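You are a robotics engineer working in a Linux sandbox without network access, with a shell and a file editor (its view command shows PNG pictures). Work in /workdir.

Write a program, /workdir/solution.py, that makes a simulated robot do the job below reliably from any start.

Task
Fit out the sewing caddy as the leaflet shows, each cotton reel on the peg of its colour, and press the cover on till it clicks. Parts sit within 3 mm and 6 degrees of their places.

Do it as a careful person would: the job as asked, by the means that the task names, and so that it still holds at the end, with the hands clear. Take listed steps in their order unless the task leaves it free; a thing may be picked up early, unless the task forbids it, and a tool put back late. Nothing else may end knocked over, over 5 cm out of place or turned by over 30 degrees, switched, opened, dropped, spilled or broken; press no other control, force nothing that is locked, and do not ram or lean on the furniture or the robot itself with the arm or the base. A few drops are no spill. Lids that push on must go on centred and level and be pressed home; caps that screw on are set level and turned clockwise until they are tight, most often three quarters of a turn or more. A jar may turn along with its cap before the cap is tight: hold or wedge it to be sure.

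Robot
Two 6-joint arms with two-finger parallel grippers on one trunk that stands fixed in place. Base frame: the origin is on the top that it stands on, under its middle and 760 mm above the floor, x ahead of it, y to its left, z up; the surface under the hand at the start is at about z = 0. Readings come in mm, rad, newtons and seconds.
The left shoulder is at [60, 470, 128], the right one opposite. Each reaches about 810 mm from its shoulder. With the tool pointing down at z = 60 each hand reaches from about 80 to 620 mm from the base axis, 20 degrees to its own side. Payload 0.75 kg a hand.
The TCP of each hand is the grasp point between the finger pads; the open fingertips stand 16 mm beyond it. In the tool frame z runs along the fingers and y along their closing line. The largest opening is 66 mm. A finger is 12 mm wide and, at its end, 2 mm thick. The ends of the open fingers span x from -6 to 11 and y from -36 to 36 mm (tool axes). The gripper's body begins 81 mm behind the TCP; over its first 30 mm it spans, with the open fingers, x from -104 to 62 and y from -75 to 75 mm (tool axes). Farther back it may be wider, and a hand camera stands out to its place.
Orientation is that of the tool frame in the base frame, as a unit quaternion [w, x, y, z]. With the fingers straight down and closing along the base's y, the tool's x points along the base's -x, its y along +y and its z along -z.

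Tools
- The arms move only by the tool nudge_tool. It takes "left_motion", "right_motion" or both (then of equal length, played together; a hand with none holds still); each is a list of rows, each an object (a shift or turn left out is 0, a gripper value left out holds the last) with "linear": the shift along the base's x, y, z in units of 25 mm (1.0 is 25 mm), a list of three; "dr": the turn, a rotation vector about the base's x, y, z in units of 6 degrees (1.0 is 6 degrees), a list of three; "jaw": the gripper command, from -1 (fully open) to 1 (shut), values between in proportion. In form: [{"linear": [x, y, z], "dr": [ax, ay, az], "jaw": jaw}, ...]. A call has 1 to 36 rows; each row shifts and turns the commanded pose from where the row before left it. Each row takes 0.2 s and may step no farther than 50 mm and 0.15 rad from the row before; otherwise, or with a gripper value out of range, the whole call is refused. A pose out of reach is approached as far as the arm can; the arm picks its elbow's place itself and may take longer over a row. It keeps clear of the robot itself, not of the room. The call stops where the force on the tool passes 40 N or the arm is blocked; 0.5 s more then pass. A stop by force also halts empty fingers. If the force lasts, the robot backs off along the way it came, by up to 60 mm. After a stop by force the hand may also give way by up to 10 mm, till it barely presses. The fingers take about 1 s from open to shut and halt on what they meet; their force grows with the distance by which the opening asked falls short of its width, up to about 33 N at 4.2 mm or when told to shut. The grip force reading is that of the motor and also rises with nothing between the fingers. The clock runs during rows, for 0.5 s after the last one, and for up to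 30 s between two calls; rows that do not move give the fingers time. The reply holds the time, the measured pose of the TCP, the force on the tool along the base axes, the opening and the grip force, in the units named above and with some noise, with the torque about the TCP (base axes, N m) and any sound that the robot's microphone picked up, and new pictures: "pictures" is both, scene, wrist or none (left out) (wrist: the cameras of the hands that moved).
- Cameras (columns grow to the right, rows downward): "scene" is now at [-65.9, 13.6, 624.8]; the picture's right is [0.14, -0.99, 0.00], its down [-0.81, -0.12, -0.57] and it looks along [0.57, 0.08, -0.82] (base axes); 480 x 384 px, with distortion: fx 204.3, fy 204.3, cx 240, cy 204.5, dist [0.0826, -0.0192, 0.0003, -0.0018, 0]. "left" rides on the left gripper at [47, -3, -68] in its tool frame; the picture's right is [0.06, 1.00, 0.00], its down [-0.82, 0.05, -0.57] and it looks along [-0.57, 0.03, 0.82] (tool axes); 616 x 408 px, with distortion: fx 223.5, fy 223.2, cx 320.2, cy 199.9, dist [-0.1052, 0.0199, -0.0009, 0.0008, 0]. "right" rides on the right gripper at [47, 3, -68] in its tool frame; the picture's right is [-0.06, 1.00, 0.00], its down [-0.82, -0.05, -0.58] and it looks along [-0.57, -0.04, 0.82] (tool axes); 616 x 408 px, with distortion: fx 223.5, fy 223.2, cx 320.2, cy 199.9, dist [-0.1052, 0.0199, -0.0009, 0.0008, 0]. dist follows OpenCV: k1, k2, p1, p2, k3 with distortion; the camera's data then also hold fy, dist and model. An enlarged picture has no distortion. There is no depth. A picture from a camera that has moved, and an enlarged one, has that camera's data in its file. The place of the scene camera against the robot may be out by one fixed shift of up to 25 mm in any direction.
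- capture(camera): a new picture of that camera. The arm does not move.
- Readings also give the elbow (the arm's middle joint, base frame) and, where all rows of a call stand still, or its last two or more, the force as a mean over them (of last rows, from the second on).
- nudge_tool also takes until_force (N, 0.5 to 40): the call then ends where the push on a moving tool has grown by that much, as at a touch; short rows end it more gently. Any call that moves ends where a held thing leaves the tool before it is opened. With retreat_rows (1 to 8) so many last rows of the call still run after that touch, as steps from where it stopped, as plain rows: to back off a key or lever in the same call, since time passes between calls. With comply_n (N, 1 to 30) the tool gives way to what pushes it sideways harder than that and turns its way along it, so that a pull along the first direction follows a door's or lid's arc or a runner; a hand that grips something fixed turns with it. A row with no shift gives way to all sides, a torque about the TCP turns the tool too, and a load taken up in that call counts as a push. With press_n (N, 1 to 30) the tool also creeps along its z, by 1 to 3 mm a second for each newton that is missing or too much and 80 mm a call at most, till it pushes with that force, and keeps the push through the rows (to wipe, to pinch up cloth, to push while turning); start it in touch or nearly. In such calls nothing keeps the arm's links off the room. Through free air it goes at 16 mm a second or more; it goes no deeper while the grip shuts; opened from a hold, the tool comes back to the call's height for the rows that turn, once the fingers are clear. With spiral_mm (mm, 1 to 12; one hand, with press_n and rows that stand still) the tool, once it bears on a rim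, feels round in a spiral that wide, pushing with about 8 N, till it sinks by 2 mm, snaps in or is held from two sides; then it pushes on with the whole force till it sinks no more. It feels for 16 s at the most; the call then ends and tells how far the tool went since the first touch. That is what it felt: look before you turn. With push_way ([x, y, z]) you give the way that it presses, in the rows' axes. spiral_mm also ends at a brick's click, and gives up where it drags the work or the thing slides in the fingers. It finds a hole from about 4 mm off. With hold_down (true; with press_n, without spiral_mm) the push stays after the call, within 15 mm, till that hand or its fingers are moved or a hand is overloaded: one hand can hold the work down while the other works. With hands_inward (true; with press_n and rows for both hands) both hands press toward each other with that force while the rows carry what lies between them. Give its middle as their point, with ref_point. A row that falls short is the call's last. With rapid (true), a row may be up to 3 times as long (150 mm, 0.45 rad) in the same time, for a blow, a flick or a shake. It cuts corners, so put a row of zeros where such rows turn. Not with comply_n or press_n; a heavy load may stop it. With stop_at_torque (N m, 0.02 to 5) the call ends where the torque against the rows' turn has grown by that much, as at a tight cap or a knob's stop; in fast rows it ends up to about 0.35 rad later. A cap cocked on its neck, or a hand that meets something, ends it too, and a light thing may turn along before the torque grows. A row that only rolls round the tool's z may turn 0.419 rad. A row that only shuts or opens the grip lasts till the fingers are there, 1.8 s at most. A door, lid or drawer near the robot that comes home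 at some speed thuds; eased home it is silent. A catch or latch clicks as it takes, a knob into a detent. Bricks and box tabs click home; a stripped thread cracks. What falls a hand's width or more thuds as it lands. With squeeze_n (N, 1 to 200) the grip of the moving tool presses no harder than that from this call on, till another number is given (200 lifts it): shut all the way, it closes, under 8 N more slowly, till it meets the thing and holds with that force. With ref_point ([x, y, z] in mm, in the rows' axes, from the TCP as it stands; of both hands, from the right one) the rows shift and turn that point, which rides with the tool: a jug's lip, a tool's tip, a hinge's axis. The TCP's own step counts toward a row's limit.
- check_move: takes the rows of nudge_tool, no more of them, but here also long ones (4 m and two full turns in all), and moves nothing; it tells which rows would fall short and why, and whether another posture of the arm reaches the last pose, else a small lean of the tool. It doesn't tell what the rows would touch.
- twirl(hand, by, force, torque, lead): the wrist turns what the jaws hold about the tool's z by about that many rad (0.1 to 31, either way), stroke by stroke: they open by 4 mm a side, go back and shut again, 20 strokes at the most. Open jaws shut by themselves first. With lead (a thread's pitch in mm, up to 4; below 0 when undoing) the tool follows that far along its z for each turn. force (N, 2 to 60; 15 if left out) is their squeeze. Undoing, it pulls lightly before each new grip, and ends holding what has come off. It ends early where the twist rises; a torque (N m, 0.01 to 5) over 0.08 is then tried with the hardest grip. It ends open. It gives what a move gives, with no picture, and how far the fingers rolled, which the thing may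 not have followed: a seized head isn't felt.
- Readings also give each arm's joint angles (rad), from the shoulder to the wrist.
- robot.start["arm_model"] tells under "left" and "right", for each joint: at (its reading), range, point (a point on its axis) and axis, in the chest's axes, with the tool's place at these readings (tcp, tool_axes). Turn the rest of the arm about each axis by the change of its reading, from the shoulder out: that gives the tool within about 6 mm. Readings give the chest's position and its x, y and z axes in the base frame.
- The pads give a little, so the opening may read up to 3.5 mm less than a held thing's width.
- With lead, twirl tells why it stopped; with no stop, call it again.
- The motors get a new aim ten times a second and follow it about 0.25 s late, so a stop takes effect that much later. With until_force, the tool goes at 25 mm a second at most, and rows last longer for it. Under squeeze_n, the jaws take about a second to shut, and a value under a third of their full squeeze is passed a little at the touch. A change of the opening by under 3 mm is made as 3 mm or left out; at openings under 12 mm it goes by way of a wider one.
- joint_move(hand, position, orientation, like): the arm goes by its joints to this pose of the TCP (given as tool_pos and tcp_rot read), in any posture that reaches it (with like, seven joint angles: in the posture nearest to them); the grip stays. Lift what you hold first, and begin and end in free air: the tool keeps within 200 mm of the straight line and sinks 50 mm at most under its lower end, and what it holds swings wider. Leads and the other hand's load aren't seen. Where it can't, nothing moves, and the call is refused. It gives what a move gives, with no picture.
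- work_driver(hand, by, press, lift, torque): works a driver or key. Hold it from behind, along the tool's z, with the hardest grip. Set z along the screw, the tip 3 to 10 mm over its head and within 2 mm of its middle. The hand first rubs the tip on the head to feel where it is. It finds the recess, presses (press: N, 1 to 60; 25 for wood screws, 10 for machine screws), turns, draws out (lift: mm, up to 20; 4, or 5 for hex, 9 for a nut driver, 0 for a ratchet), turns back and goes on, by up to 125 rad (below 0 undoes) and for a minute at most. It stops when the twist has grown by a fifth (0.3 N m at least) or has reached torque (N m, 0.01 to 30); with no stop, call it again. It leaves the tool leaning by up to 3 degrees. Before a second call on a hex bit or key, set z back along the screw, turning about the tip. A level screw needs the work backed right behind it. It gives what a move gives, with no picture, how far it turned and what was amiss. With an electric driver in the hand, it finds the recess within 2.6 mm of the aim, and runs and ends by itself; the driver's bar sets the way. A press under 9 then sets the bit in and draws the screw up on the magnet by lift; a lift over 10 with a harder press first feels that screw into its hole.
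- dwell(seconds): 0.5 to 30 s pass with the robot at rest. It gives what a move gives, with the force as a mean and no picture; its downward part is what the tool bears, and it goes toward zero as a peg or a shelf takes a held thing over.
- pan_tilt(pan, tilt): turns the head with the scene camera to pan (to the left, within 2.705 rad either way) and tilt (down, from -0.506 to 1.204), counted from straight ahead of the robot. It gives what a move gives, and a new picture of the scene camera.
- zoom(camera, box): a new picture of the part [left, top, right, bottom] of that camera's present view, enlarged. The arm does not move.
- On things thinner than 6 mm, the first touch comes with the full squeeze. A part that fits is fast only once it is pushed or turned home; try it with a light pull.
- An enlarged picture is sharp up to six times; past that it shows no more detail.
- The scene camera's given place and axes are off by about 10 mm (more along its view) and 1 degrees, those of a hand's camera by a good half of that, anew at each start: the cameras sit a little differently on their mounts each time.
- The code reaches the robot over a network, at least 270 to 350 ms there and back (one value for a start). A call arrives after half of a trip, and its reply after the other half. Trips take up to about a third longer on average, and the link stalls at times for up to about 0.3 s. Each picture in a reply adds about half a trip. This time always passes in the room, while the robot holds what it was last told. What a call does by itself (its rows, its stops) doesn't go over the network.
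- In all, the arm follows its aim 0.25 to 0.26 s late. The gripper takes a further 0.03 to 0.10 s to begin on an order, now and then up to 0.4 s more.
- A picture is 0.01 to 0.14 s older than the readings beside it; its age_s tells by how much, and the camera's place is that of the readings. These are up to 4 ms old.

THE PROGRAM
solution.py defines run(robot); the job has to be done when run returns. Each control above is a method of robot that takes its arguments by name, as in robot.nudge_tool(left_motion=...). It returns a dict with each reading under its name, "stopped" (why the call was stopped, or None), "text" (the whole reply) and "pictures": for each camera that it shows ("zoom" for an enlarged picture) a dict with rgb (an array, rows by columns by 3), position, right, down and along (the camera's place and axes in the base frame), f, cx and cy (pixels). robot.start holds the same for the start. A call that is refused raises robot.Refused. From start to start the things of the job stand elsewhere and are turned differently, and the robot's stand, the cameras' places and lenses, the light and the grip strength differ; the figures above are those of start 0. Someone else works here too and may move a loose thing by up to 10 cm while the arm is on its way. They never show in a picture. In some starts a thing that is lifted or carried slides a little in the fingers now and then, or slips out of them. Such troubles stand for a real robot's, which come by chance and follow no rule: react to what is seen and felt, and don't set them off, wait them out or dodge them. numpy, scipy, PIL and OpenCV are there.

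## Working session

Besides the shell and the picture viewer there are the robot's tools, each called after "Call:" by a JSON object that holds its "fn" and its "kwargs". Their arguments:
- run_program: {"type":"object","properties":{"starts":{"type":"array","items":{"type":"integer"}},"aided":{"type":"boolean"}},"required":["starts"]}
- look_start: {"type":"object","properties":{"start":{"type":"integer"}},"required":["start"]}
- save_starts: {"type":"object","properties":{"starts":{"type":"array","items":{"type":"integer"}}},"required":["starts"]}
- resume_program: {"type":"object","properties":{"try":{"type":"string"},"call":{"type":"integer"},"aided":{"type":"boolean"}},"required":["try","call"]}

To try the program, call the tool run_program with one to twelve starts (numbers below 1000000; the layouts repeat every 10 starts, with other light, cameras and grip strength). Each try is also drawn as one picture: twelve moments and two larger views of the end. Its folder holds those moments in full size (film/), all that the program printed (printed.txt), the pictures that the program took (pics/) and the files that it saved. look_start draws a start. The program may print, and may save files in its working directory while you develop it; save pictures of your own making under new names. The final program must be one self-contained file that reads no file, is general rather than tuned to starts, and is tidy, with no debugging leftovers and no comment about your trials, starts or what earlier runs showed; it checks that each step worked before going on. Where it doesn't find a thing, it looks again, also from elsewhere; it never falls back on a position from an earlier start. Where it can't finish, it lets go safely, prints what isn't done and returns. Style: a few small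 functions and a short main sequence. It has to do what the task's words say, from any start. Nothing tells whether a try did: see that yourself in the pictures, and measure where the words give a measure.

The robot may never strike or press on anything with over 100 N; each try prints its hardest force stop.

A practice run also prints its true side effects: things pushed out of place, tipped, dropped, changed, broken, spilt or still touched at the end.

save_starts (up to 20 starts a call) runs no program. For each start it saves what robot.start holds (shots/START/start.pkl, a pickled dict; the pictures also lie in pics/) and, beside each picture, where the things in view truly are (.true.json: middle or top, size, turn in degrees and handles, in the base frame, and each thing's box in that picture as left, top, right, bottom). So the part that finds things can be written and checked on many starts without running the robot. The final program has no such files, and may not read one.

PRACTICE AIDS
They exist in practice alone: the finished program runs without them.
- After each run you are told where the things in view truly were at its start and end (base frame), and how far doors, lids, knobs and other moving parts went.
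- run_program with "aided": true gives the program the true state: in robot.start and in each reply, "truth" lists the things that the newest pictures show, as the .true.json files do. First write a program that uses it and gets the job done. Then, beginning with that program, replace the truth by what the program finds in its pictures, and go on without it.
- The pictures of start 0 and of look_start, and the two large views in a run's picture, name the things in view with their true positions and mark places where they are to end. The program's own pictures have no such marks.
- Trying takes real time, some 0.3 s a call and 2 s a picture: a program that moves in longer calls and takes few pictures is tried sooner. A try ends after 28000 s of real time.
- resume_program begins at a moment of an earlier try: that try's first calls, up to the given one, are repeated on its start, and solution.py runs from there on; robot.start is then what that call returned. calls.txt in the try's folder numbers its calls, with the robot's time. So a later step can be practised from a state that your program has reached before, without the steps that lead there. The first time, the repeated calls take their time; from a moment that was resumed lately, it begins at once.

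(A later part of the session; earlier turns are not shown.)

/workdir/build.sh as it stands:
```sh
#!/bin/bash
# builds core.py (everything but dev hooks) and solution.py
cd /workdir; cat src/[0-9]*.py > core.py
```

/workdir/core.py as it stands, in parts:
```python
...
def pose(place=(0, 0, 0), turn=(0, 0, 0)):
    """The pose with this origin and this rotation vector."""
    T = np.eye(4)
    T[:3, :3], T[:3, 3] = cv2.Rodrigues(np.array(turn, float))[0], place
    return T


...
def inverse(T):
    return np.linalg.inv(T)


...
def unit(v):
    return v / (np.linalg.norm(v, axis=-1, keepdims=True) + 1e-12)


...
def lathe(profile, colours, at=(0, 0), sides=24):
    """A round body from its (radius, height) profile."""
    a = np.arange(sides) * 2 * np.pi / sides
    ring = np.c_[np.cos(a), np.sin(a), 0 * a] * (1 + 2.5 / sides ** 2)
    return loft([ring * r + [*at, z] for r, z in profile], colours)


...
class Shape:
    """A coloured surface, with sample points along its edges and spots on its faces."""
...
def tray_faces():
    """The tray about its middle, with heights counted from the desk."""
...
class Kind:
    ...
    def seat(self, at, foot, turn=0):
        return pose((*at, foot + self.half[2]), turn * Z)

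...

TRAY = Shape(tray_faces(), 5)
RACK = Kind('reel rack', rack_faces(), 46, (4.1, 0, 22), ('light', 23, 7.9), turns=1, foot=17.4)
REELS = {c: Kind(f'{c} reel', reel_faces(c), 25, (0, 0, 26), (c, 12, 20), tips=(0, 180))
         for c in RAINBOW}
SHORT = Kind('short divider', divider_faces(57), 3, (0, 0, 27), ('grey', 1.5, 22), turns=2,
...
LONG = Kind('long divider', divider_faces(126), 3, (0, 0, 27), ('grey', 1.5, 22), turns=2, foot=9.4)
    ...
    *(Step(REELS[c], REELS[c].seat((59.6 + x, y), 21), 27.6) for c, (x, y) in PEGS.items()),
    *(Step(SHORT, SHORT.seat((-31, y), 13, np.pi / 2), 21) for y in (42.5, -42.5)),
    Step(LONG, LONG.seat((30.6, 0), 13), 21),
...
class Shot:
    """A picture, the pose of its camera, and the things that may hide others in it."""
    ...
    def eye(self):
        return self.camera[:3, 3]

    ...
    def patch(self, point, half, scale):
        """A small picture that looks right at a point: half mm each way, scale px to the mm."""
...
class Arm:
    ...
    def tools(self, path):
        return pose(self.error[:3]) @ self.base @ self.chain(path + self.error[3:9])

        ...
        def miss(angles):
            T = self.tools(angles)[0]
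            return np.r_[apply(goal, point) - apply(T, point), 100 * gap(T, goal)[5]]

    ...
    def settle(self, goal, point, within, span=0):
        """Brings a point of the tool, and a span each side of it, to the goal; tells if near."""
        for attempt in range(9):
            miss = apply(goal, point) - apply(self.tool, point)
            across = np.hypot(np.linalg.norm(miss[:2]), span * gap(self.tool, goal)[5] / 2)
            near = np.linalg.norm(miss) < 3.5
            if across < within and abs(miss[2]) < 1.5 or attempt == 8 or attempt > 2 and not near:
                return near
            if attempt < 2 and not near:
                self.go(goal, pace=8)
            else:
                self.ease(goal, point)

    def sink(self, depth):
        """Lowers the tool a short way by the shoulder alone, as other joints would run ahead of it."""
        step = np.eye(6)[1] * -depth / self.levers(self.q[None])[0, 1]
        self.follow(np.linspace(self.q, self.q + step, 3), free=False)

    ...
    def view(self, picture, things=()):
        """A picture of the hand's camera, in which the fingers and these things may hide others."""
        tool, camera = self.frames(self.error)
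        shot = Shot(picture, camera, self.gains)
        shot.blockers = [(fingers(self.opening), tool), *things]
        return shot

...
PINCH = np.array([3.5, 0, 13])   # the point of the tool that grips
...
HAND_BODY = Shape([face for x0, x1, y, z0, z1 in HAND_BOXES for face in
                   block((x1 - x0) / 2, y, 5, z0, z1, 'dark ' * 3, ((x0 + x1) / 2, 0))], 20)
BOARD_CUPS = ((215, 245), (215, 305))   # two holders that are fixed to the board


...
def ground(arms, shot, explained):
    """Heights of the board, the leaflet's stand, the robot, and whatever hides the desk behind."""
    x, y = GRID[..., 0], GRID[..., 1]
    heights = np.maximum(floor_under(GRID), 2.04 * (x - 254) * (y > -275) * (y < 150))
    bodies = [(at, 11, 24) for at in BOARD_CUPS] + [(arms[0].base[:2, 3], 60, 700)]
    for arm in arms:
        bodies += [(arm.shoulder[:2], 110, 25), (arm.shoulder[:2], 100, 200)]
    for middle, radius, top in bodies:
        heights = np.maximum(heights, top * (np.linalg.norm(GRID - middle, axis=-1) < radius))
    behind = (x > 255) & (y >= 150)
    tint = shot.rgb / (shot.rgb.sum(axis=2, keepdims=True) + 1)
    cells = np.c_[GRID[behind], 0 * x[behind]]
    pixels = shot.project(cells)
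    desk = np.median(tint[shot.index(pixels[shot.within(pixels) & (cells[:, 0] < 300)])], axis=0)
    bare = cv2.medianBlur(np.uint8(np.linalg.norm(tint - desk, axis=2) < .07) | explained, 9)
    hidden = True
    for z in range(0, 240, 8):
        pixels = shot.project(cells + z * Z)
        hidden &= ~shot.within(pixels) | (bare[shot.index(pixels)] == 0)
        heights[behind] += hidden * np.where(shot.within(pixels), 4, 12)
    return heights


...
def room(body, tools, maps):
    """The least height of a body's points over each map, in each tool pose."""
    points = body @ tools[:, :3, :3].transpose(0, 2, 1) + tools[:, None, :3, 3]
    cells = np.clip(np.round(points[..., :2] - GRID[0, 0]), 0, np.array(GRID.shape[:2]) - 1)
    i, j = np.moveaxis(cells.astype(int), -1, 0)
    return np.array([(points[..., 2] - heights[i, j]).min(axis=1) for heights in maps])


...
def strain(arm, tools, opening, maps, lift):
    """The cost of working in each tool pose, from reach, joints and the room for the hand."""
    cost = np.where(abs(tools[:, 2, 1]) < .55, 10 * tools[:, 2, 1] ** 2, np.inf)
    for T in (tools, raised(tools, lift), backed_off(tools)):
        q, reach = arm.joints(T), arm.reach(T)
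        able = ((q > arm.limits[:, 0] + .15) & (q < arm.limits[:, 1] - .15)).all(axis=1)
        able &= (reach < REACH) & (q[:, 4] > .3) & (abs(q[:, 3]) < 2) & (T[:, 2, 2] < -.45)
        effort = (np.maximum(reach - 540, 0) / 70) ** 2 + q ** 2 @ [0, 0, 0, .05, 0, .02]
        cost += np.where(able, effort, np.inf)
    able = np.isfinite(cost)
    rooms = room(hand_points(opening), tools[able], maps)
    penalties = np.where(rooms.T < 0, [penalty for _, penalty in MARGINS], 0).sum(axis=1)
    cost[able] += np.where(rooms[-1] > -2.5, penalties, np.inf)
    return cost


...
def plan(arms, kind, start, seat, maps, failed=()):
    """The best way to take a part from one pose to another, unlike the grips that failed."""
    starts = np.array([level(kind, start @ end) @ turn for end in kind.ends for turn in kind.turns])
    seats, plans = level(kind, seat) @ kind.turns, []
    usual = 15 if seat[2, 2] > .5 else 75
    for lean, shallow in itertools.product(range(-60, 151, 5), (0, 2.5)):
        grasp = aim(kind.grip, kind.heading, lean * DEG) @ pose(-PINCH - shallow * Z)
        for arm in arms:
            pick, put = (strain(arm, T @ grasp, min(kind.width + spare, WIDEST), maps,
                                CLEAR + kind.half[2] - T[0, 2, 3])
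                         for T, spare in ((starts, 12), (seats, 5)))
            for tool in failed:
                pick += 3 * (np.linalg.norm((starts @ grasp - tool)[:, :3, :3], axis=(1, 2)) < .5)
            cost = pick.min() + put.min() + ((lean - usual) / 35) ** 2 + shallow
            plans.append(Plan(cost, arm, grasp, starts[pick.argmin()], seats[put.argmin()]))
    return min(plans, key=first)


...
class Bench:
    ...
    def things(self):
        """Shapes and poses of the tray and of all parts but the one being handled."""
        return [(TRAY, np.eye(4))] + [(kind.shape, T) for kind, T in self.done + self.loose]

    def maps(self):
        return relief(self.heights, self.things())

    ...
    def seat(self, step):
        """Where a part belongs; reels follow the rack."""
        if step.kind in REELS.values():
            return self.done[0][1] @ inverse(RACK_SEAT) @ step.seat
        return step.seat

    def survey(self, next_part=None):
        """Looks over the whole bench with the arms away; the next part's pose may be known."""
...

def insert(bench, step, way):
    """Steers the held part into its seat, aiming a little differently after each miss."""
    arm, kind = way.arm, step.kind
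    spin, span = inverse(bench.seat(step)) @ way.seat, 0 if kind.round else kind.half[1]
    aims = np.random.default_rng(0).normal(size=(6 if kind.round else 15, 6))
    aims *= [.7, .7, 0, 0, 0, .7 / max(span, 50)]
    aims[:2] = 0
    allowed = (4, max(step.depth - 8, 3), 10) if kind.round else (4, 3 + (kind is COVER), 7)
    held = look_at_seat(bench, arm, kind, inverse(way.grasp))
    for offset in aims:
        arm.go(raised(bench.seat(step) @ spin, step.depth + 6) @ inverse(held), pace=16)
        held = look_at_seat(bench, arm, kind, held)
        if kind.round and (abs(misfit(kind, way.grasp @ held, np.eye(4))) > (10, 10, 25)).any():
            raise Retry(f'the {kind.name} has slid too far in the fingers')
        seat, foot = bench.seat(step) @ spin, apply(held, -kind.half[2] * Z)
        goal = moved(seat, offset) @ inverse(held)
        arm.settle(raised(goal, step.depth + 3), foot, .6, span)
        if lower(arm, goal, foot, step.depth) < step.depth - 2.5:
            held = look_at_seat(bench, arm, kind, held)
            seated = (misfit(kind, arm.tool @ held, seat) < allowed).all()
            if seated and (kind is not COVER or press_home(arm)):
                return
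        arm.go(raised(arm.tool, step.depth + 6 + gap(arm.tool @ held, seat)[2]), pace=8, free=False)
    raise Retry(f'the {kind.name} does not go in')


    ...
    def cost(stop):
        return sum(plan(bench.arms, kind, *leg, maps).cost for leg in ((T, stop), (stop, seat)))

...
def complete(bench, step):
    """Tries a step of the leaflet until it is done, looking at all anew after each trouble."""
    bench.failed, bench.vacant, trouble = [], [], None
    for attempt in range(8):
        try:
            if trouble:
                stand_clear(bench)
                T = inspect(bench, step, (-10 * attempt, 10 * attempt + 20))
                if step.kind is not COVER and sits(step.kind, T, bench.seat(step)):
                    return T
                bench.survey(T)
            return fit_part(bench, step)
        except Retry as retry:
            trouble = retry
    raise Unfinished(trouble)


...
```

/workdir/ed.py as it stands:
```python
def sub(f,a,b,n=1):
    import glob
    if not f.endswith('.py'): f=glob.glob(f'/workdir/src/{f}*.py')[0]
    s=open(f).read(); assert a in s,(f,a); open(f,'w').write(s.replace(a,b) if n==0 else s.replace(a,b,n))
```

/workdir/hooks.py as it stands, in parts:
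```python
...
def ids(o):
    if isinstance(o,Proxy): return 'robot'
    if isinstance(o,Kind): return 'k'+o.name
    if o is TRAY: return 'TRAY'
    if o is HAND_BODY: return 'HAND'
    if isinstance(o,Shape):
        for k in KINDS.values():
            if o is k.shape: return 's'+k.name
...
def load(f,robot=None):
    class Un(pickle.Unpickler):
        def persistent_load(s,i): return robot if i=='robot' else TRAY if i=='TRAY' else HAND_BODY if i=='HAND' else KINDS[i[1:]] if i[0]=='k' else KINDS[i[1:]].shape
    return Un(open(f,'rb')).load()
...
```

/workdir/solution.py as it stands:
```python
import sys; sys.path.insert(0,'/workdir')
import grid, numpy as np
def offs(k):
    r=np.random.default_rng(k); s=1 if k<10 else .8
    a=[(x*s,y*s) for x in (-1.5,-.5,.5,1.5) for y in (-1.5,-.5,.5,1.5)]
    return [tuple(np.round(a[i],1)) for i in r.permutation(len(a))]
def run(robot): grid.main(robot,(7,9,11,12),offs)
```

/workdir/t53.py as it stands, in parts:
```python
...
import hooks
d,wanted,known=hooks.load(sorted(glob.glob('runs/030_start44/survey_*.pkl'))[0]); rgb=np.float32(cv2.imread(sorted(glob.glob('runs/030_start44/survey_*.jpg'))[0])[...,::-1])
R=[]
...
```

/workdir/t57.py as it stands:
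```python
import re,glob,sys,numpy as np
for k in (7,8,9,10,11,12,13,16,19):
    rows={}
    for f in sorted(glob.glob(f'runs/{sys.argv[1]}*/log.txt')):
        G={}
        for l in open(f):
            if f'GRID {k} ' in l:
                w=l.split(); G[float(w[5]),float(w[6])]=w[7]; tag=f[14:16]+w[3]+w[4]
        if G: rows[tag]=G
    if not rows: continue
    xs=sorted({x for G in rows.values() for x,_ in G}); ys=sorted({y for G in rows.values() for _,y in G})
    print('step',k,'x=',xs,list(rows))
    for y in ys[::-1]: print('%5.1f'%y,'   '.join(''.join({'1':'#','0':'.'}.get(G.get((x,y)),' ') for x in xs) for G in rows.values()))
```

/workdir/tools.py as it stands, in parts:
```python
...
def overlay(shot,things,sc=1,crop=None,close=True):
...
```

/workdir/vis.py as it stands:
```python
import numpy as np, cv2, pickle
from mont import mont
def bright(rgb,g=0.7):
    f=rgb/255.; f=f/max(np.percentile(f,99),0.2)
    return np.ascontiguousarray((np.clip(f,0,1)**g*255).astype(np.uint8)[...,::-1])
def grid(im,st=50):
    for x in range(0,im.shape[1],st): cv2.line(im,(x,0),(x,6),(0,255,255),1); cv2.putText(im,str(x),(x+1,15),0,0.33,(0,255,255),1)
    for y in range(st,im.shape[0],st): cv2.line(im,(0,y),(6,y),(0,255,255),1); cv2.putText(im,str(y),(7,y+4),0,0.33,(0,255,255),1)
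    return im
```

```bash
cd /workdir; ls runs/034_start52 | head -30; cat runs/034_start52/printed.txt | head -30; python t55.py 034
```

```text
calls.txt
film
film.png
log.txt
moves.pkl
o
pics
printed.txt
solution.py
state_00_58.pkl
state_01_105.pkl
state_02_130.pkl
state_03_155.pkl
state_04_186.pkl
state_05_212.pkl
state_06_244.pkl
state_07_271.pkl
state_08_299.pkl
state_09_328.pkl
state_10_395.pkl
state_11_420.pkl
state_12_446.pkl
state_13_471.pkl
state_14_497.pkl
state_15_530.pkl
state_16_558.pkl
state_17_597.pkl
state_18_624.pkl
state_19_653.pkl
survey_0058.jpg
(0, 'l') reel rack n 12 tries 1.08 max 2 seated [ 0.4 -0.2 -0. ] +- [0.3 0.3] | entered ok [ 0.4 -0.1] bad [ 0.5 -2.7]
(1, 'l') red reel  n 12 tries 1.00 max 1 seated [ 1.  -1.1 -0.5] +- [0.7 0.5] | entered ok [-0.2 -0.1] bad 
(2, 'l') orange re n 12 tries 1.00 max 1 seated [ 0.7 -0.6 -0.4] +- [0.7 1. ] | entered ok [-0.1 -0.1] bad 
(3, 'l') yellow re n 12 tries 1.00 max 1 seated [ 0.7 -0.8 -0.4] +- [0.8 0.9] | entered ok [ 0.3 -0.4] bad 
(4, 'l') green ree n 12 tries 1.00 max 1 seated [ 0.9 -0.9 -0.1] +- [0.8 1.2] | entered ok [ 0.3 -0.2] bad 
(5, 'l') blue reel n 12 tries 1.00 max 1 seated [ 0.2 -0.7 -0.1] +- [0.8 1. ] | entered ok [ 0.1 -0.1] bad 
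(6, 'l') purple re n 12 tries 1.00 max 1 seated [-0.1 -1.4 -0.4] +- [0.8 1.2] | entered ok [ 0.  -0.3] bad 
(7, 'l') short div n 6 tries 1.00 max 1 seated [ 1.2 -0.4 -0.3] +- [0.6 0.3] | entered ok [0.8 0.1] bad 
(7, 'r') short div n 6 tries 1.00 max 1 seated [ 1.3  0.3 -0.1] +- [0.9 0.2] | entered ok [1.2 0. ] bad 
(8, 'l') short div n 8 tries 1.12 max 2 seated [ 1.2 -0.3 -0.3] +- [0.4 0.4] | entered ok [ 1.5 -0.1] bad [ 1.2 -3.2]
(8, 'r') short div n 4 tries 1.75 max 4 seated [ 1.   0.5 -0.1] +- [0.2 0.1] | entered ok [ 1.3 -0.2] bad [1.3 0.5]
(9, 'l') long divi n 11 tries 2.36 max 6 seated [-0.2 -0.5  0.1] +- [0.2 0.6] | entered ok [-0.3  0.2] bad [ 0.9 -1. ]
(9, 'r') long divi n 1 tries 1.00 max 1 seated [ 0.3  0.9 -0.5] +- [0. 0.] | entered ok [-0.3 -0.4] bad 
(10, 'l') needle wh n 12 tries 1.08 max 2 seated [ 0.7 -0.9  0.8] +- [0.1 0.1] | entered ok [ 0.6 -0.7] bad [ 0.7 -0.6]
(11, 'l') pin cushi n 12 tries 1.17 max 2 seated [ 0.5 -0.7  1.2] +- [0.3 0.3] | entered ok [ 0.1 -0.4] bad [-0.1 -0.4]
(12, 'l') tape meas n 13 tries 1.46 max 6 seated [ 0.3 -0.9  1.4] +- [0.5 0.3] | entered ok [ 0.1 -0.2] bad [ 0.6 -1.2]
(13, 'l') chalk pen n 12 tries 1.33 max 3 seated [ 0.4 -0.8  0.2] +- [0.4 0.4] | entered ok [0.3 0.1] bad [ 1.4 -2.7]
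(14, 'l') needle ca n 12 tries 1.17 max 2 seated [ 0.4 -0.6  0.1] +- [0.4 0.3] | entered ok [ 0.3 -0.1] bad [ 2.2 -3. ]
(15, 'l') thimble   n 12 tries 1.00 max 1 seated [ 0.5 -0.6 -0.9] +- [0.7 0.5] | entered ok [ 0.1 -0.1] bad 
(16, 'l') bobbin    n 12 tries 1.08 max 2 seated [ 0.9 -0.6 -0.9] +- [0.7 0.4] | entered ok [ 0.4 -0.1] bad [ 0.8 -1.8]
(17, 'l') bobbin    n 12 tries 1.00 max 1 seated [ 0.5 -0.9 -0.9] +- [0.4 0.4] | entered ok [0.5 0.1] bad 
(18, 'l') bobbin    n 13 tries 1.00 max 1 seated [ 0.5 -0.9 -0.1] +- [0.5 0.9] | entered ok [ 0.3 -0.2] bad 
(19, 'r') cover     n 12 tries 1.00 max 1 seated [0.1 0.3 0.3] +- [0.3 0.3] | entered ok [-0.1  0.1] bad 
```

```bash
cd /workdir; export OMP_NUM_THREADS=1 OPENBLAS_NUM_THREADS=1; python t57.py 036; ls shots/0 shots/0/pics; python -c "
import json
d=json.load(open('shots/0/pics/000_scene.true.json'))
print(json.dumps(d)[:3000])"
```

```text
step 7 x= [-1.5, -0.5, 0.5, 1.5] ['53l-0/20', '56l-0/25', '58r-0/30']
  1.5 .      #      ..#.
  0.5  ##     ##    ...#
 -0.5 .      .      ..##
 -1.5   #      .    ....
step 9 x= [-1.5, -0.5, 0.5, 1.5] ['53l-90/20', '56l-90/35', '58l-90/30']
  1.5 ##     ..#.   .# .
  0.5 ###    ...    .## 
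 -0.5  ...    ...    ##.
 -1.5    .    ...     ..
step 11 x= [-1.2, -0.4, 0.4, 1.2] ['53l-135/15', '56l-135/10', '58l-135/15']
  1.2 .##.   ####   ####
  0.4 ####   ####   ###.
 -0.4 ##..   .###   ####
 -1.2 #.##   ####   ####
step 12 x= [-1.2, -0.4, 0.4, 1.2] ['53l-135/20', '56l-60/15', '58l-60/15']
  1.2 ####   .###   #.##
  0.4 ####   ####   ####
 -0.4 ####   ###.   ####
 -1.2 .#.#   .##.   ####
shots/0:
pics
start.pkl

shots/0/pics:
000_left.json
000_left.png
000_left.true.json
000_right.json
000_right.png
000_right.true.json
000_scene.json
000_scene.png
000_scene.true.json
{"time_s": 0.0, "things": [{"name": "reel rack", "centre": [458.0, 15.0, 35.0], "size": [236.0, 46.0, 36.0], "yaw": -90.0, "tilt": 0, "foot_top_z": [17.0, 53.0], "box": [228, 169, 290, 188]}, {"name": "red cotton reel", "centre": [442.0, 192.0, 29.0], "size": [25.0, 24.0, 40.0], "yaw": -90.0, "tilt": 0, "foot_top_z": [9.0, 49.0], "box": [209, 170, 216, 182]}, {"name": "orange cotton reel", "centre": [507.0, 223.0, 29.0], "size": [25.0, 24.0, 40.0], "yaw": 43.0, "tilt": 0, "foot_top_z": [9.0, 49.0], "box": [205, 157, 212, 169]}, {"name": "yellow cotton reel", "centre": [375.0, 192.0, 29.0], "size": [25.0, 24.0, 40.0], "yaw": -90.0, "tilt": 0, "foot_top_z": [9.0, 49.0], "box": [205, 183, 213, 196]}, {"name": "green cotton reel", "centre": [481.0, 375.0, 12.0], "size": [25.0, 24.0, 40.0], "yaw": -177.0, "tilt": 90, "foot_top_z": [-4.0, 27.0], "box": [165, 163, 177, 170]}, {"name": "blue cotton reel", "centre": [103.0, 253.0, 20.0], "size": [25.0, 24.0, 40.0], "yaw": 7.0, "tilt": 0, "foot_top_z": [0.0, 40.0], "box": [162, 253, 174, 266]}, {"name": "purple cotton reel", "centre": [442.0, 252.0, 29.0], "size": [25.0, 24.0, 40.0], "yaw": -90.0, "tilt": 0, "foot_top_z": [9.0, 49.0], "box": [193, 168, 202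, 180]}, {"name": "long divider", "centre": [510.0, 15.0, 27.0], "size": [252.0, 3.0, 35.0], "yaw": -90.0, "tilt": 0, "foot_top_z": [9.0, 44.0], "box": [229, 165, 292, 175]}, {"name": "short divider", "centre": [540.0, 90.0, 27.0], "size": [114.0, 3.0, 35.0], "yaw": -90.0, "tilt": 0, "foot_top_z": [9.0, 44.0], "box": [229, 157, 256, 166]}, {"name": "short divider", "centre": [540.0, -60.0, 27.0], "size": [114.0, 3.0, 35.0], "yaw": -90.0, "tilt": 0, "foot_top_z": [9.0, 44.0], "box": [264, 161, 294, 170]}, {"name": "needle wheel", "centre": [391.0, 382.0, 9.0], "size": [46.0, 46.0, 17.0], "yaw": -170.0, "tilt": 0, "foot_top_z": [0.0, 17.0], "box": [155, 178, 169, 189]}, {"name": "tape measure", "centre": [245.0, 192.0, 18.0], "size": [46.0, 46.0, 17.0], "yaw": -90.0, "tilt": 0, "foot_top_z": [9.0, 26.0], "box": [194, 214, 208, 228]}, {"name": "pin cushion", "centre": [366.0, 247.0, 25.0], "size": [46.0, 46.0, 32.0], "yaw": 162.0, "tilt": 0, "foot_top_z": [9.0, 42.0], "box": [188, 185, 201, 197]}, {"name": "brass thimble", "centre": [245.0, 252.0, 20.0], "size": [18.0, 17.0, 22.0], "yaw": -90.0, "tilt": 0, "foot_top_z": [9.0, 31.0], "box": [180, 216, 187, 222]}, {"name": "white bobbin", "centre": [235.0, 412.0, 6.0], "size": [20.0, 19.0, 12.0], "yaw": -21.0, "tilt": 0, "foot_top_z": [0.0, 12.0], "box": [133, 214, 141, 221]}, {"name": "white bobbin", "centre": [306.0, 228.0, 15.0], "size": [20.0, 19.0, 12.0], "yaw": 15.0, "tilt": 0, "foot_top_z": [9.0, 21.0], "box": [192, 202, 199, 209]}]}
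```

```bash
cd /workdir; grep -h "FAILED" runs/03[0-6]*/log.txt | head -30; grep -c "settled in" runs/034*/log.txt | head -3; grep -h "settled in" runs/034*/log.txt | awk '{print $4}' | sort -n | uniq -c
```

```text
[203]   settled in 3 [-0.7  0.7 18.5] yaw -0.3 FAILED
[246]   settled in 3 [-1.5  0.6 -5.3] yaw 0.2 FAILED
[572]   settled in 3 [-1.3  2.  -2.9] yaw 0.2 FAILED
[562]   settled in 3 [ 1.5 -0.8  4.9] yaw -0.1 FAILED
[588]   settled in 3 [ 0.1 -0.1 -7.1] yaw -0.0 FAILED
[1162]   settled in 3 [-4.9 -3.7  1.2] yaw -0.8 FAILED
[1212]   settled in 3 [-2.5 -2.9  8.3] yaw -0.2 FAILED
[1259]   settled in 3 [-0.8 -5.   9.7] yaw -0.7 FAILED
[654]   settled in 3 [1.9 4.5 7.8] yaw -0.1 FAILED
[718]   settled in 3 [3.4 3.5 9.6] yaw 0.4 FAILED
[783]   settled in 3 [ 1.6 -2.  10.9] yaw 0.1 FAILED
[851]   settled in 3 [ 2.3 -2.8 10.3] yaw -0.2 FAILED
[925]   settled in 3 [ 3.9 -2.   9.3] yaw -0.4 FAILED
[996]   settled in 3 [ 2.7 -2.3  8.4] yaw 0.1 FAILED
[1070]   settled in 3 [ 0.6 -2.4  3.1] yaw 0.2 FAILED
[1213]   settled in 3 [-1.8 -2.7  3.2] yaw -0.4 FAILED
[2351]   settled in 3 [-0.9 -2.   2.9] yaw -0.0 FAILED
[339]   settled in 3 [ 0.9 -0.2 -4.4] yaw 0.1 FAILED
[546]   settled in 6 [ 0.9 -1.7  3.2] yaw 0.4 FAILED
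[671]   settled in 5 [ 1.   0.5 -4.1] yaw 0.0 FAILED
[268]   settled in 3 [0.4 0.2 4. ] yaw -0.2 FAILED
[253]   settled in 5 [-0.3 -0.  -3.8] yaw 0.2 FAILED
[331]   settled in 4 [-0.5  0.8 -3.6] yaw 0.1 FAILED
[649]   settled in 4 [-0.9  1.7 -3.4] yaw 0.0 FAILED
[915]   settled in 4 [ 0.6 -1.3  3.4] yaw 0.0 FAILED
[858]   settled in 3 [-0.9 -0.8  3.5] yaw 0.0 FAILED
[67]   settled in 3 [-0.9  1.1 -4.3] yaw -0.1 FAILED
[751]   settled in 6 [-1.2 -0.1 -4.9] yaw -0.3 FAILED
[838]   settled in 4 [-1.7  1.4 -2.8] yaw -0.3 FAILED
[1069]   settled in 3 [ 2.1 -1.3  3. ] yaw 0.2 FAILED
runs/034_start52/log.txt:43
runs/034_start53/log.txt:54
runs/034_start54/log.txt:40
    115 0
    142 1
     70 2
     56 3
     25 4
     31 5
     19 6
     14 7
     52 8
```

```bash
cd /workdir; cat pv.py fin.py; cat t52.py | head -30; ls runs/034_start52/survey*; python - <<'E'
import cv2
im=cv2.imread('runs/034_start52/survey_0058.jpg'); print(im.shape)
cv2.imwrite('v/a.png',cv2.resize(im,None,fx=.7,fy=.7,interpolation=cv2.INTER_AREA))
E
```

```text
"""pv.py RUN n... : pictures by call number"""
from ov import *
from vis import bright
ims=[]
for n in sys.argv[2:]:
    im=bright(np.float32(Image.open(picfile('runs/'+sys.argv[1],int(n))).convert('RGB'))); cv2.putText(im,n,(5,18),0,.55,(0,255,255),1); ims.append(im)
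mont(ims,'v/a.png',2 if len(ims) in (2,4) else 3,1 if len(ims)<=4 else .8)
"""fin.py RUNPREFIX: view of the filled tray just before the cover, one per run"""
from ov import *
from vis import bright
import re
ims=[]
for run in sorted(glob.glob(f'runs/{sys.argv[1]}*')):
    L=open(run+'/log.txt').read(); m=re.findall(r'\[(\d+)\] == step 19',L)
    if not m: continue
    caps=[int(c[0]) for c in (l.split() for l in open(run+'/calls.txt')) if c and c[0].isdigit() and c[3]=='capture' and int(c[0])>int(m[-1])]
    im=bright(np.float32(Image.open(picfile(run,caps[0])).convert('RGB')))[20:330,110:530].copy(); cv2.putText(im,run.split('start')[1],(5,18),0,.6,(0,255,255),2); ims.append(im)
mont(ims,'v/a.png',4,.95)
from hooks import *
import glob
core.plan=RAW['plan']
run='runs/030_start40'
for dx,dy in ((0,100),(-50,100),(-100,50),(-100,100),(-50,150),(-50,0),(-50,50)):
    out=[]
    for k in (0,1,6,7,8,9,10,12,13,14,15,16,19):
        b,_=load(sorted(glob.glob(run+'/state_%02d_*'%k))[-1]); step=LEAFLET[k]; T=b.claim(step.kind)
        for a in b.arms: a.base=pose((-dx,-dy,0))@a.base
        h=b.heights.copy(); h[(h>=25)&(GRID[...,0]<-100)]=0
        for mid,r,top in [(b.arms[0].base[:2,3],60,700)]+[(a.shoulder[:2],100,200) for a in b.arms]: h=np.maximum(h,top*(np.linalg.norm(GRID-mid,axis=-1)<r))
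        b.heights=h; w=core.plan(b.arms,step.kind,T,b.seat(step),b.maps()); out.append('%d:%s%.1f'%(k,w.arm.side[0],w.cost))
    print((312+dx,15+dy),' '.join(out))
runs/034_start52/survey_0058.jpg
runs/034_start52/survey_0058.pkl
(1357, 2149, 3)
```

View /workdir/v/a.png

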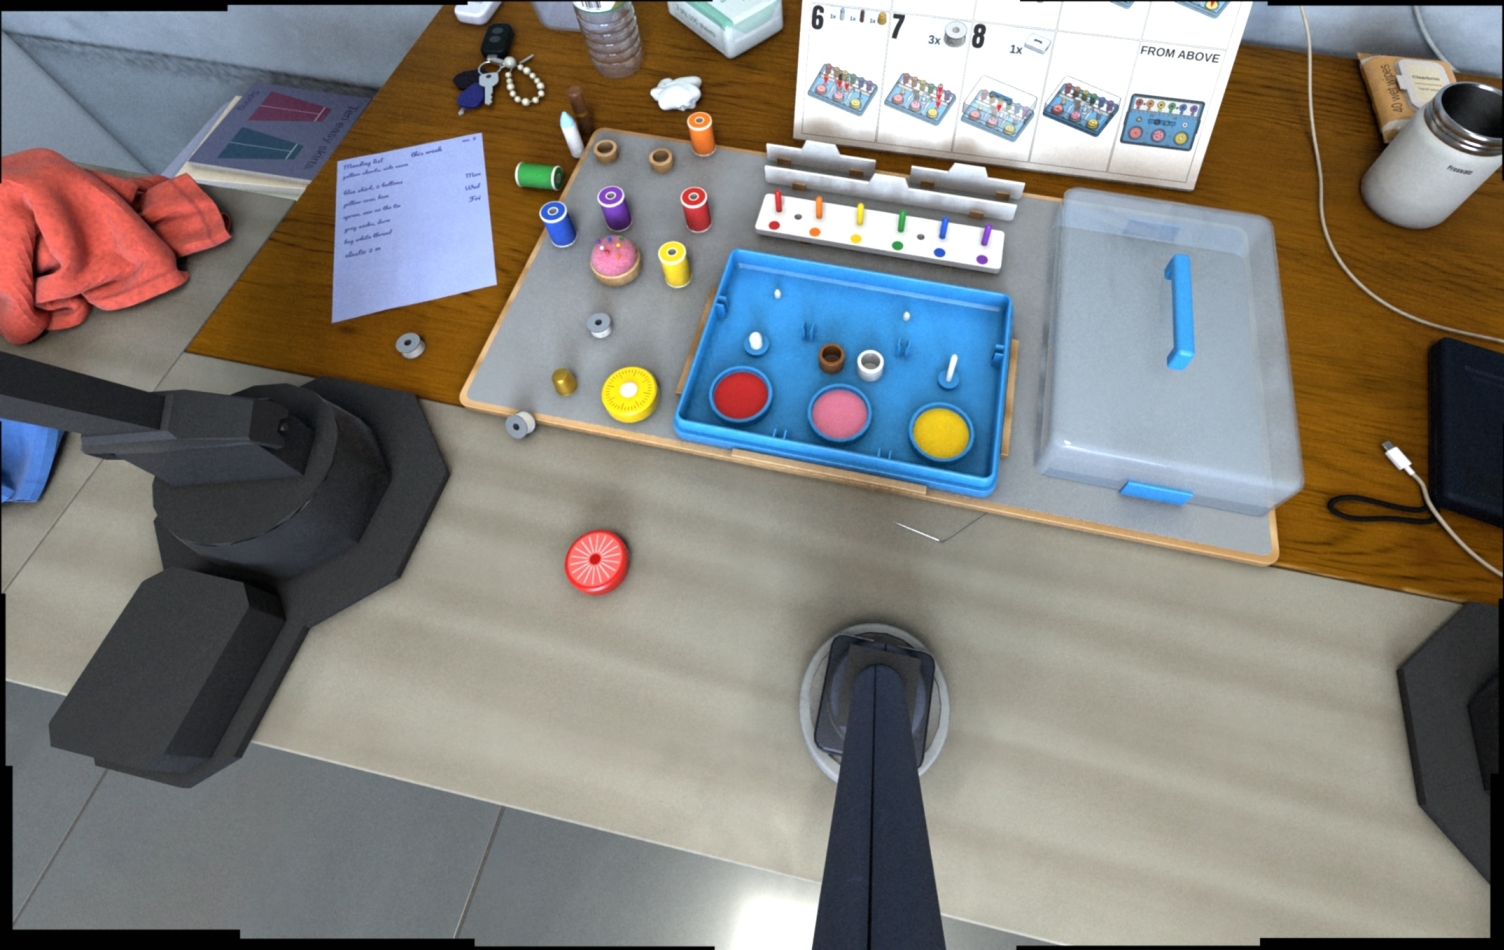

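```bash
cd /workdir; export OMP_NUM_THREADS=1 OPENBLAS_NUM_THREADS=1; rm -rf src_036; cp -r src src_036; python - <<'E'
from ed import sub
# seats and aims
sub('20','SHORT.seat((-31, y), 13, np.pi / 2)','SHORT.seat((-29.8, y), 13, np.pi / 2)')
sub('70','''def insert(bench, step, way):
    """Steers the held part into its seat, aiming a little differently after each miss."""
    arm, kind = way.arm, step.kind
    spin, span = inverse(bench.seat(step)) @ way.seat, 0 if kind.round else kind.half[1]
    aims = np.random.default_rng(0).normal(size=(6 if kind.round else 15, 6))
    aims *= [.7, .7, 0, 0, 0, .7 / max(span, 50)]
    aims[:2] = 0
''','''def aims(arm, step):
    """Offsets from a seat to aim at: none at first, then along a widening spiral."""
    kind = step.kind
    inward = unit((arm.shoulder - step.seat[:3, 3]) * [1, 1, 0])
    lead = 1.2 * inward * (kind is LONG)   # it drifts away from the shoulder as it goes down
    for k in range(8 if kind.round else 16):
        radius = (k > 1) * (.6 + .06 * k)
        shift = lead + radius * np.array([np.cos(2.4 * k), np.sin(2.4 * k), 0])
        yield np.r_[shift, 0, 0, .6 * radius * np.sin(1.7 * k) / max(kind.half[1], 50)]


def insert(bench, step, way):
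    """Steers the held part into its seat, aiming a little differently after each miss."""
    arm, kind = way.arm, step.kind
    spin, span = inverse(bench.seat(step)) @ way.seat, 0 if kind.round else kind.half[1]
''')
sub('70','for offset in aims:','for offset in aims(arm, step):')
# settle
sub('40','''            near = np.linalg.norm(miss) < 3.5
            if across < within and abs(miss[2]) < 1.5 or attempt == 8 or attempt > 2 and not near:
                return near
            if attempt < 2 and not near:
''','''            there = max(across / within, abs(miss[2]) / 1.5) < 1 + attempt / 10
            near, blocked = np.linalg.norm(miss) < 3.5, attempt > 2 and np.linalg.norm(miss) > 6
            if there or blocked or attempt == 8:
                return near
            if attempt < 2 and not near:
''')
sub('40','"""Lowers the tool a short way by the shoulder alone, as other joints would run ahead of it."""','"""Lowers the tool a short way by the shoulder alone; other joints would run ahead."""')
# line of sight, hysteresis
sub('55',"BOARD_CUPS = ((215, 245), (215, 305))   # two holders that are fixed to the board\n","SIGHT_LINE = np.linspace((47, 0, -68), PINCH, 20)[:-4]   # from the hand's camera\n")
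sub('55',"""    bodies = [(at, 11, 24) for at in BOARD_CUPS] + [(arms[0].base[:2, 3], 60, 700)]
""","""    bodies = [(arms[0].base[:2, 3], 60, 700)]
""")
sub('55','''    """The cost of working in each tool pose, from reach, joints and the room for the hand."""''','''    """The cost of working in each tool pose, from reach, joints, room and the camera's view."""''')
sub('55','''    cost[able] += np.where(rooms[-1] > -2.5, penalties, np.inf)
''','''    hidden = room(SIGHT_LINE, tools[able], maps[-1:])[0] < 0
    cost[able] += np.where(rooms[-1] > -2.5, penalties + hidden, np.inf)
''')
sub('55','''            for tool in failed:
                pick += 3 * (np.linalg.norm((starts @ grasp - tool)[:, :3, :3], axis=(1, 2)) < .5)
''','''            for tool, within, extra in [(arm.tool, .25, -.4), *((T, .5, 3) for T in failed)]:
                turns = np.linalg.norm((starts @ grasp - tool)[:, :3, :3], axis=(1, 2))
                pick += extra * (turns < within)
''')
sub('55','''    """The best way to take a part from one pose to another, unlike the grips that failed."""
''','''    """The best way to take a part from one pose to another.

    Grips like those that failed are shunned, and one like the hand's present pose is favoured.
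    """
''')
sub('20','''TRAY = Shape(tray_faces(), 5)
''','''TRAY = Shape(tray_faces(), 5)
HOLDER = Shape(lathe([(0, 9.2), (8.1, 9.2), (8.1, 24), (11, 24), (11, 9.2)], 'any ' * 4))
FIXTURES = [(TRAY, pose()), (HOLDER, pose((215, 245, 0))), (HOLDER, pose((215, 305, 0)))]
''')
sub('60','''        """Shapes and poses of the tray and of all parts but the one being handled."""
        return [(TRAY, np.eye(4))] + [(kind.shape, T) for kind, T in self.done + self.loose]''','''        """Shapes and poses of the tray, the holders and all parts but the one being handled."""
        return FIXTURES + [(kind.shape, T) for kind, T in self.done + self.loose]''')
sub('90','''                bench.survey(T)
''','''                bench.survey(T)
            elif step.kind not in dict(bench.loose):
                bench.survey()
''')
sub('hooks.py',"    if o is HAND_BODY: return 'HAND'\n","    if o is HAND_BODY: return 'HAND'\n    if o is HOLDER: return 'HOLDER'\n")
sub('hooks.py',"HAND_BODY if i=='HAND' else","HAND_BODY if i=='HAND' else HOLDER if i=='HOLDER' else")
E
./build.sh; awk 'length>100' core.py; grep -n "BOARD_CUPS" core.py; cat ov.py | head -40; cat t13.py
```

```text
"""ov.py RUN tagprefix... : overlays of logged refine calls"""
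from hooks import *
from tools import overlay, mont
import glob, sys
from PIL import Image
def picfile(run,n):
    calls=[l.split() for l in open(run+'/calls.txt')]; ns=[int(c[0]) for c in calls if c and c[0].isdigit() and c[3] in('zoom','capture','pan_tilt')]
    files=sorted((f for f in glob.glob(run+'/pics/*.png') if not os.path.basename(f).startswith('000_')),key=lambda f:int(os.path.basename(f).split('_')[0]))
    return files[ns.index(n)-len(ns)]
def unpack(run,d):
    sh=Shot({'rgb':np.array(Image.open(picfile(run,d['n'])).convert('RGB')),'f':1,'cx':0,'cy':0},d['camera'],d['gains']); sh.__dict__.update(d)
    sh.blockers=[(fingers(b) if isinstance(b,float) else b,T) for b,T in d['blockers']]; return sh
def case(f):
    run=f.split('/o/')[0]; shots,*rest=load(f); return [unpack(run,d) for d in shots],*rest
def cases(run,pat): return sorted(glob.glob(f'runs/{run}/o/*{pat}*.pkl'))
if __name__=='__main__':
    ims=[]
    for t in sys.argv[2:]:
        for f in cases(sys.argv[1],t):
            shots,kind,T,cov,R0=case(f); r=RAW['refine'](shots,kind,T,cov); R=r.pose; print(os.path.basename(f),gap(R0,R)/U,'%.2f'%r.share,r.count); im=overlay(shots[-1],[(kind.shape,R)]); cv2.putText(im,os.path.basename(f)[:-4],(5,18),0,.55,(0,255,255),1); ims.append(im)
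    mont(ims,'v/a.png',2 if len(ims)<=4 else 3,1 if len(ims)<=6 else .8)
from t15 import *
ims=[]
W=[RACK,COVER,LONG,SHORT,SHORT]+KINDS+[BOBBIN]*2
for k in map(int,sys.argv[1:]):
    sh=L[k]; sh.gains=np.ones(3); sh.rgb*=np.float32(white_balance(sh)); t0=time.time(); tr=truth(k); s=''
    F=recognise(sh,W,[(TRAY,np.eye(4))]); F.sort(key=lambda f:W.index(f[0]))
    for kind,T,m in F:
        tilt=np.degrees(np.arccos(T[2,2])); c=[(np.linalg.norm(p-T[:3,3]),t) for nm,p,t in tr if nm==kind.name]
        s+=' |'+kind.name[:3]+kind.name[-2:]+' %.2f'%m+(' e%.0f t%.0f/%d'%(min(c)[0],tilt,min(c)[1]) if c and (kind is not BOBBIN or min(c)[0]<15) else ' (%.0f,%.0f) t%.0f'%(*T[:2,3],tilt))
        if kind.round: ims.append(overlay(sh.patch(T[:3,3],33,1.9),[(kind.shape,T)]))
    while len(ims)%15: ims.append(ims[-1]*0)
    print(k,'%.0fs'%(time.time()-t0),len(F),s)
mont(ims,'v/d%s.png'%sys.argv[1],15,1)
```

```bash
cd /workdir; export OMP_NUM_THREADS=1 OPENBLAS_NUM_THREADS=1; cat > t58.py <<'E'
from ov import *
rec=RAW['recognise']
for run in sorted(glob.glob(f'runs/{sys.argv[1]}*')):
    f=sorted(glob.glob(run+'/survey_*.pkl'))[0]; d,wanted,known=load(f)
    sh=Shot({'rgb':np.zeros((9,9,3)),'f':1,'cx':0,'cy':0},d['camera']); sh.__dict__.update(d); sh.rgb=np.float32(cv2.imread(f[:-3]+'jpg')[...,::-1]); sh.blockers=[]
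    a=rec(sh,wanted,known)[0]; b=rec(sh,wanted,FIXTURES)[0]
    diff=[(k.name,T[:3,3]) for k,T in a if not any(k is k2 and np.linalg.norm(T[:3,3]-T2[:3,3])<2 for k2,T2 in b)]
    incup=[k.name for k,T in b if min(np.linalg.norm(T[:2,3]-c[1][:2,3]) for c in FIXTURES[1:])<8]
    print(run[5:],len(a),len(b),diff,incup,flush=True)
    if run.endswith('52') or incup: cv2.imwrite('v/b.png',overlay(sh.patch(np.array([215,275,20.]),70,4),FIXTURES[1:])[...,::-1])
E
python t58.py 034
```

```text
/workdir/core.py:155: RuntimeWarning: invalid value encountered in divide
  self.spot_face = random.choice(len(area), 600, p=area / area.sum())
Traceback (most recent call last):
  File "/workdir/t58.py", line 1, in <module>
    from ov import *
  File "/workdir/ov.py", line 2, in <module>
    from hooks import *
  File "/workdir/hooks.py", line 2, in <module>
    import core, sys, pickle, numpy as np, os, time, traceback, warnings, json, functools
  File "/workdir/core.py", line 294, in <module>
    HOLDER = Shape(lathe([(0, 9.2), (8.1, 9.2), (8.1, 24), (11, 24), (11, 9.2)], 'any ' * 4))
  File "/workdir/core.py", line 155, in __init__
    self.spot_face = random.choice(len(area), 600, p=area / area.sum())
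                     ~~~~~~~~~~~~~^^^^^^^^^^^^^^^^^^^^^^^^^^^^^^^^^^^^^
  File "numpy/random/_generator.pyx", line 890, in numpy.random._generator.Generator.choice
ValueError: Probabilities contain NaN
```

View /workdir/v/b.png

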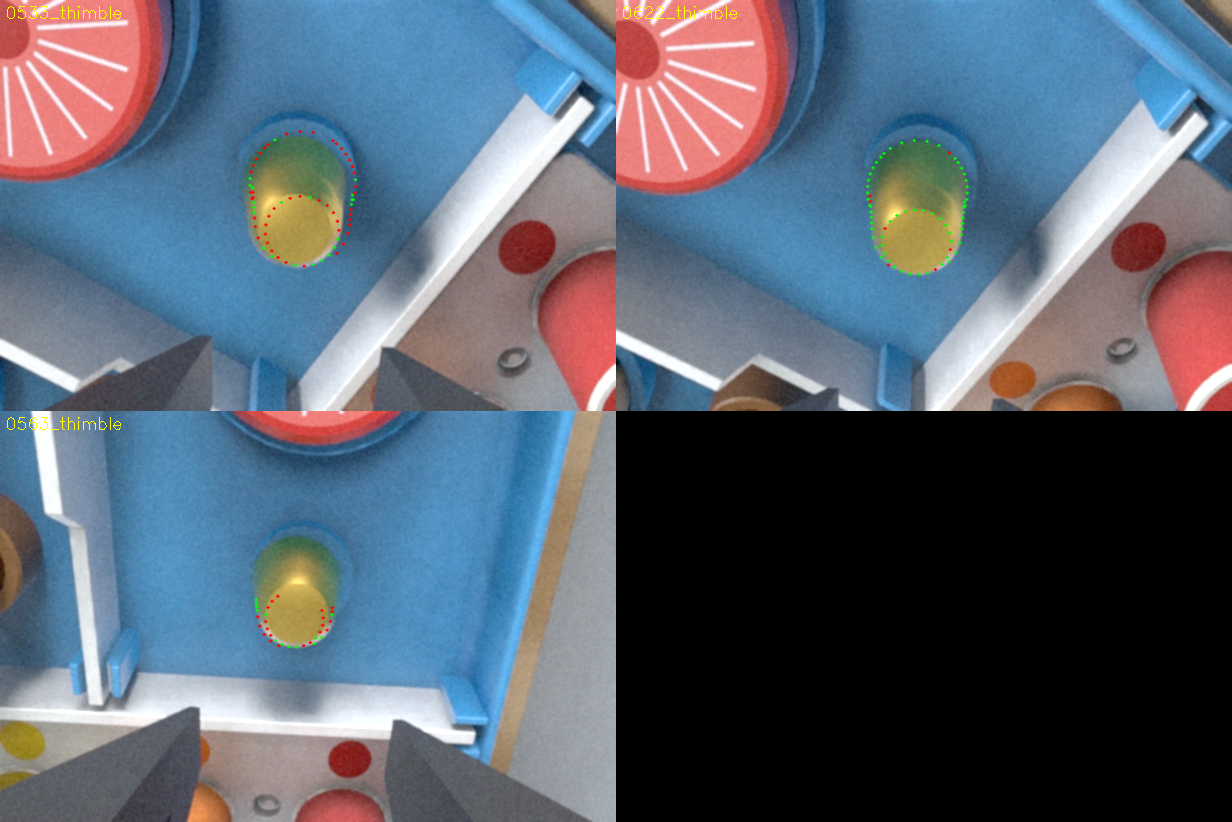

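```bash
cd /workdir; export OMP_NUM_THREADS=1 OPENBLAS_NUM_THREADS=1; python - <<'E'
from ed import sub
sub('20',"(11, 9.2)], 'any ' * 4))","(11, 9.2)], 'any any wood any'))")
E
./build.sh; awk 'length>100' core.py; python t58.py 034
```

```text
034_start52 20 20 [] []
034_start53 20 20 [] []
034_start54 20 20 [('chalk pencil', array([175.7, 228.5,  37.8]))] []
034_start55 20 20 [] []
034_start56 20 20 [] []
034_start57 20 20 [] []
034_start58 20 19 [('chalk pencil', array([227.9, 249.3,  17.1]))] []
034_start59 20 20 [] []
034_start60 20 20 [] []
034_start61 18 18 [] []
034_start62 20 20 [] []
034_start63 18 18 [] []
```

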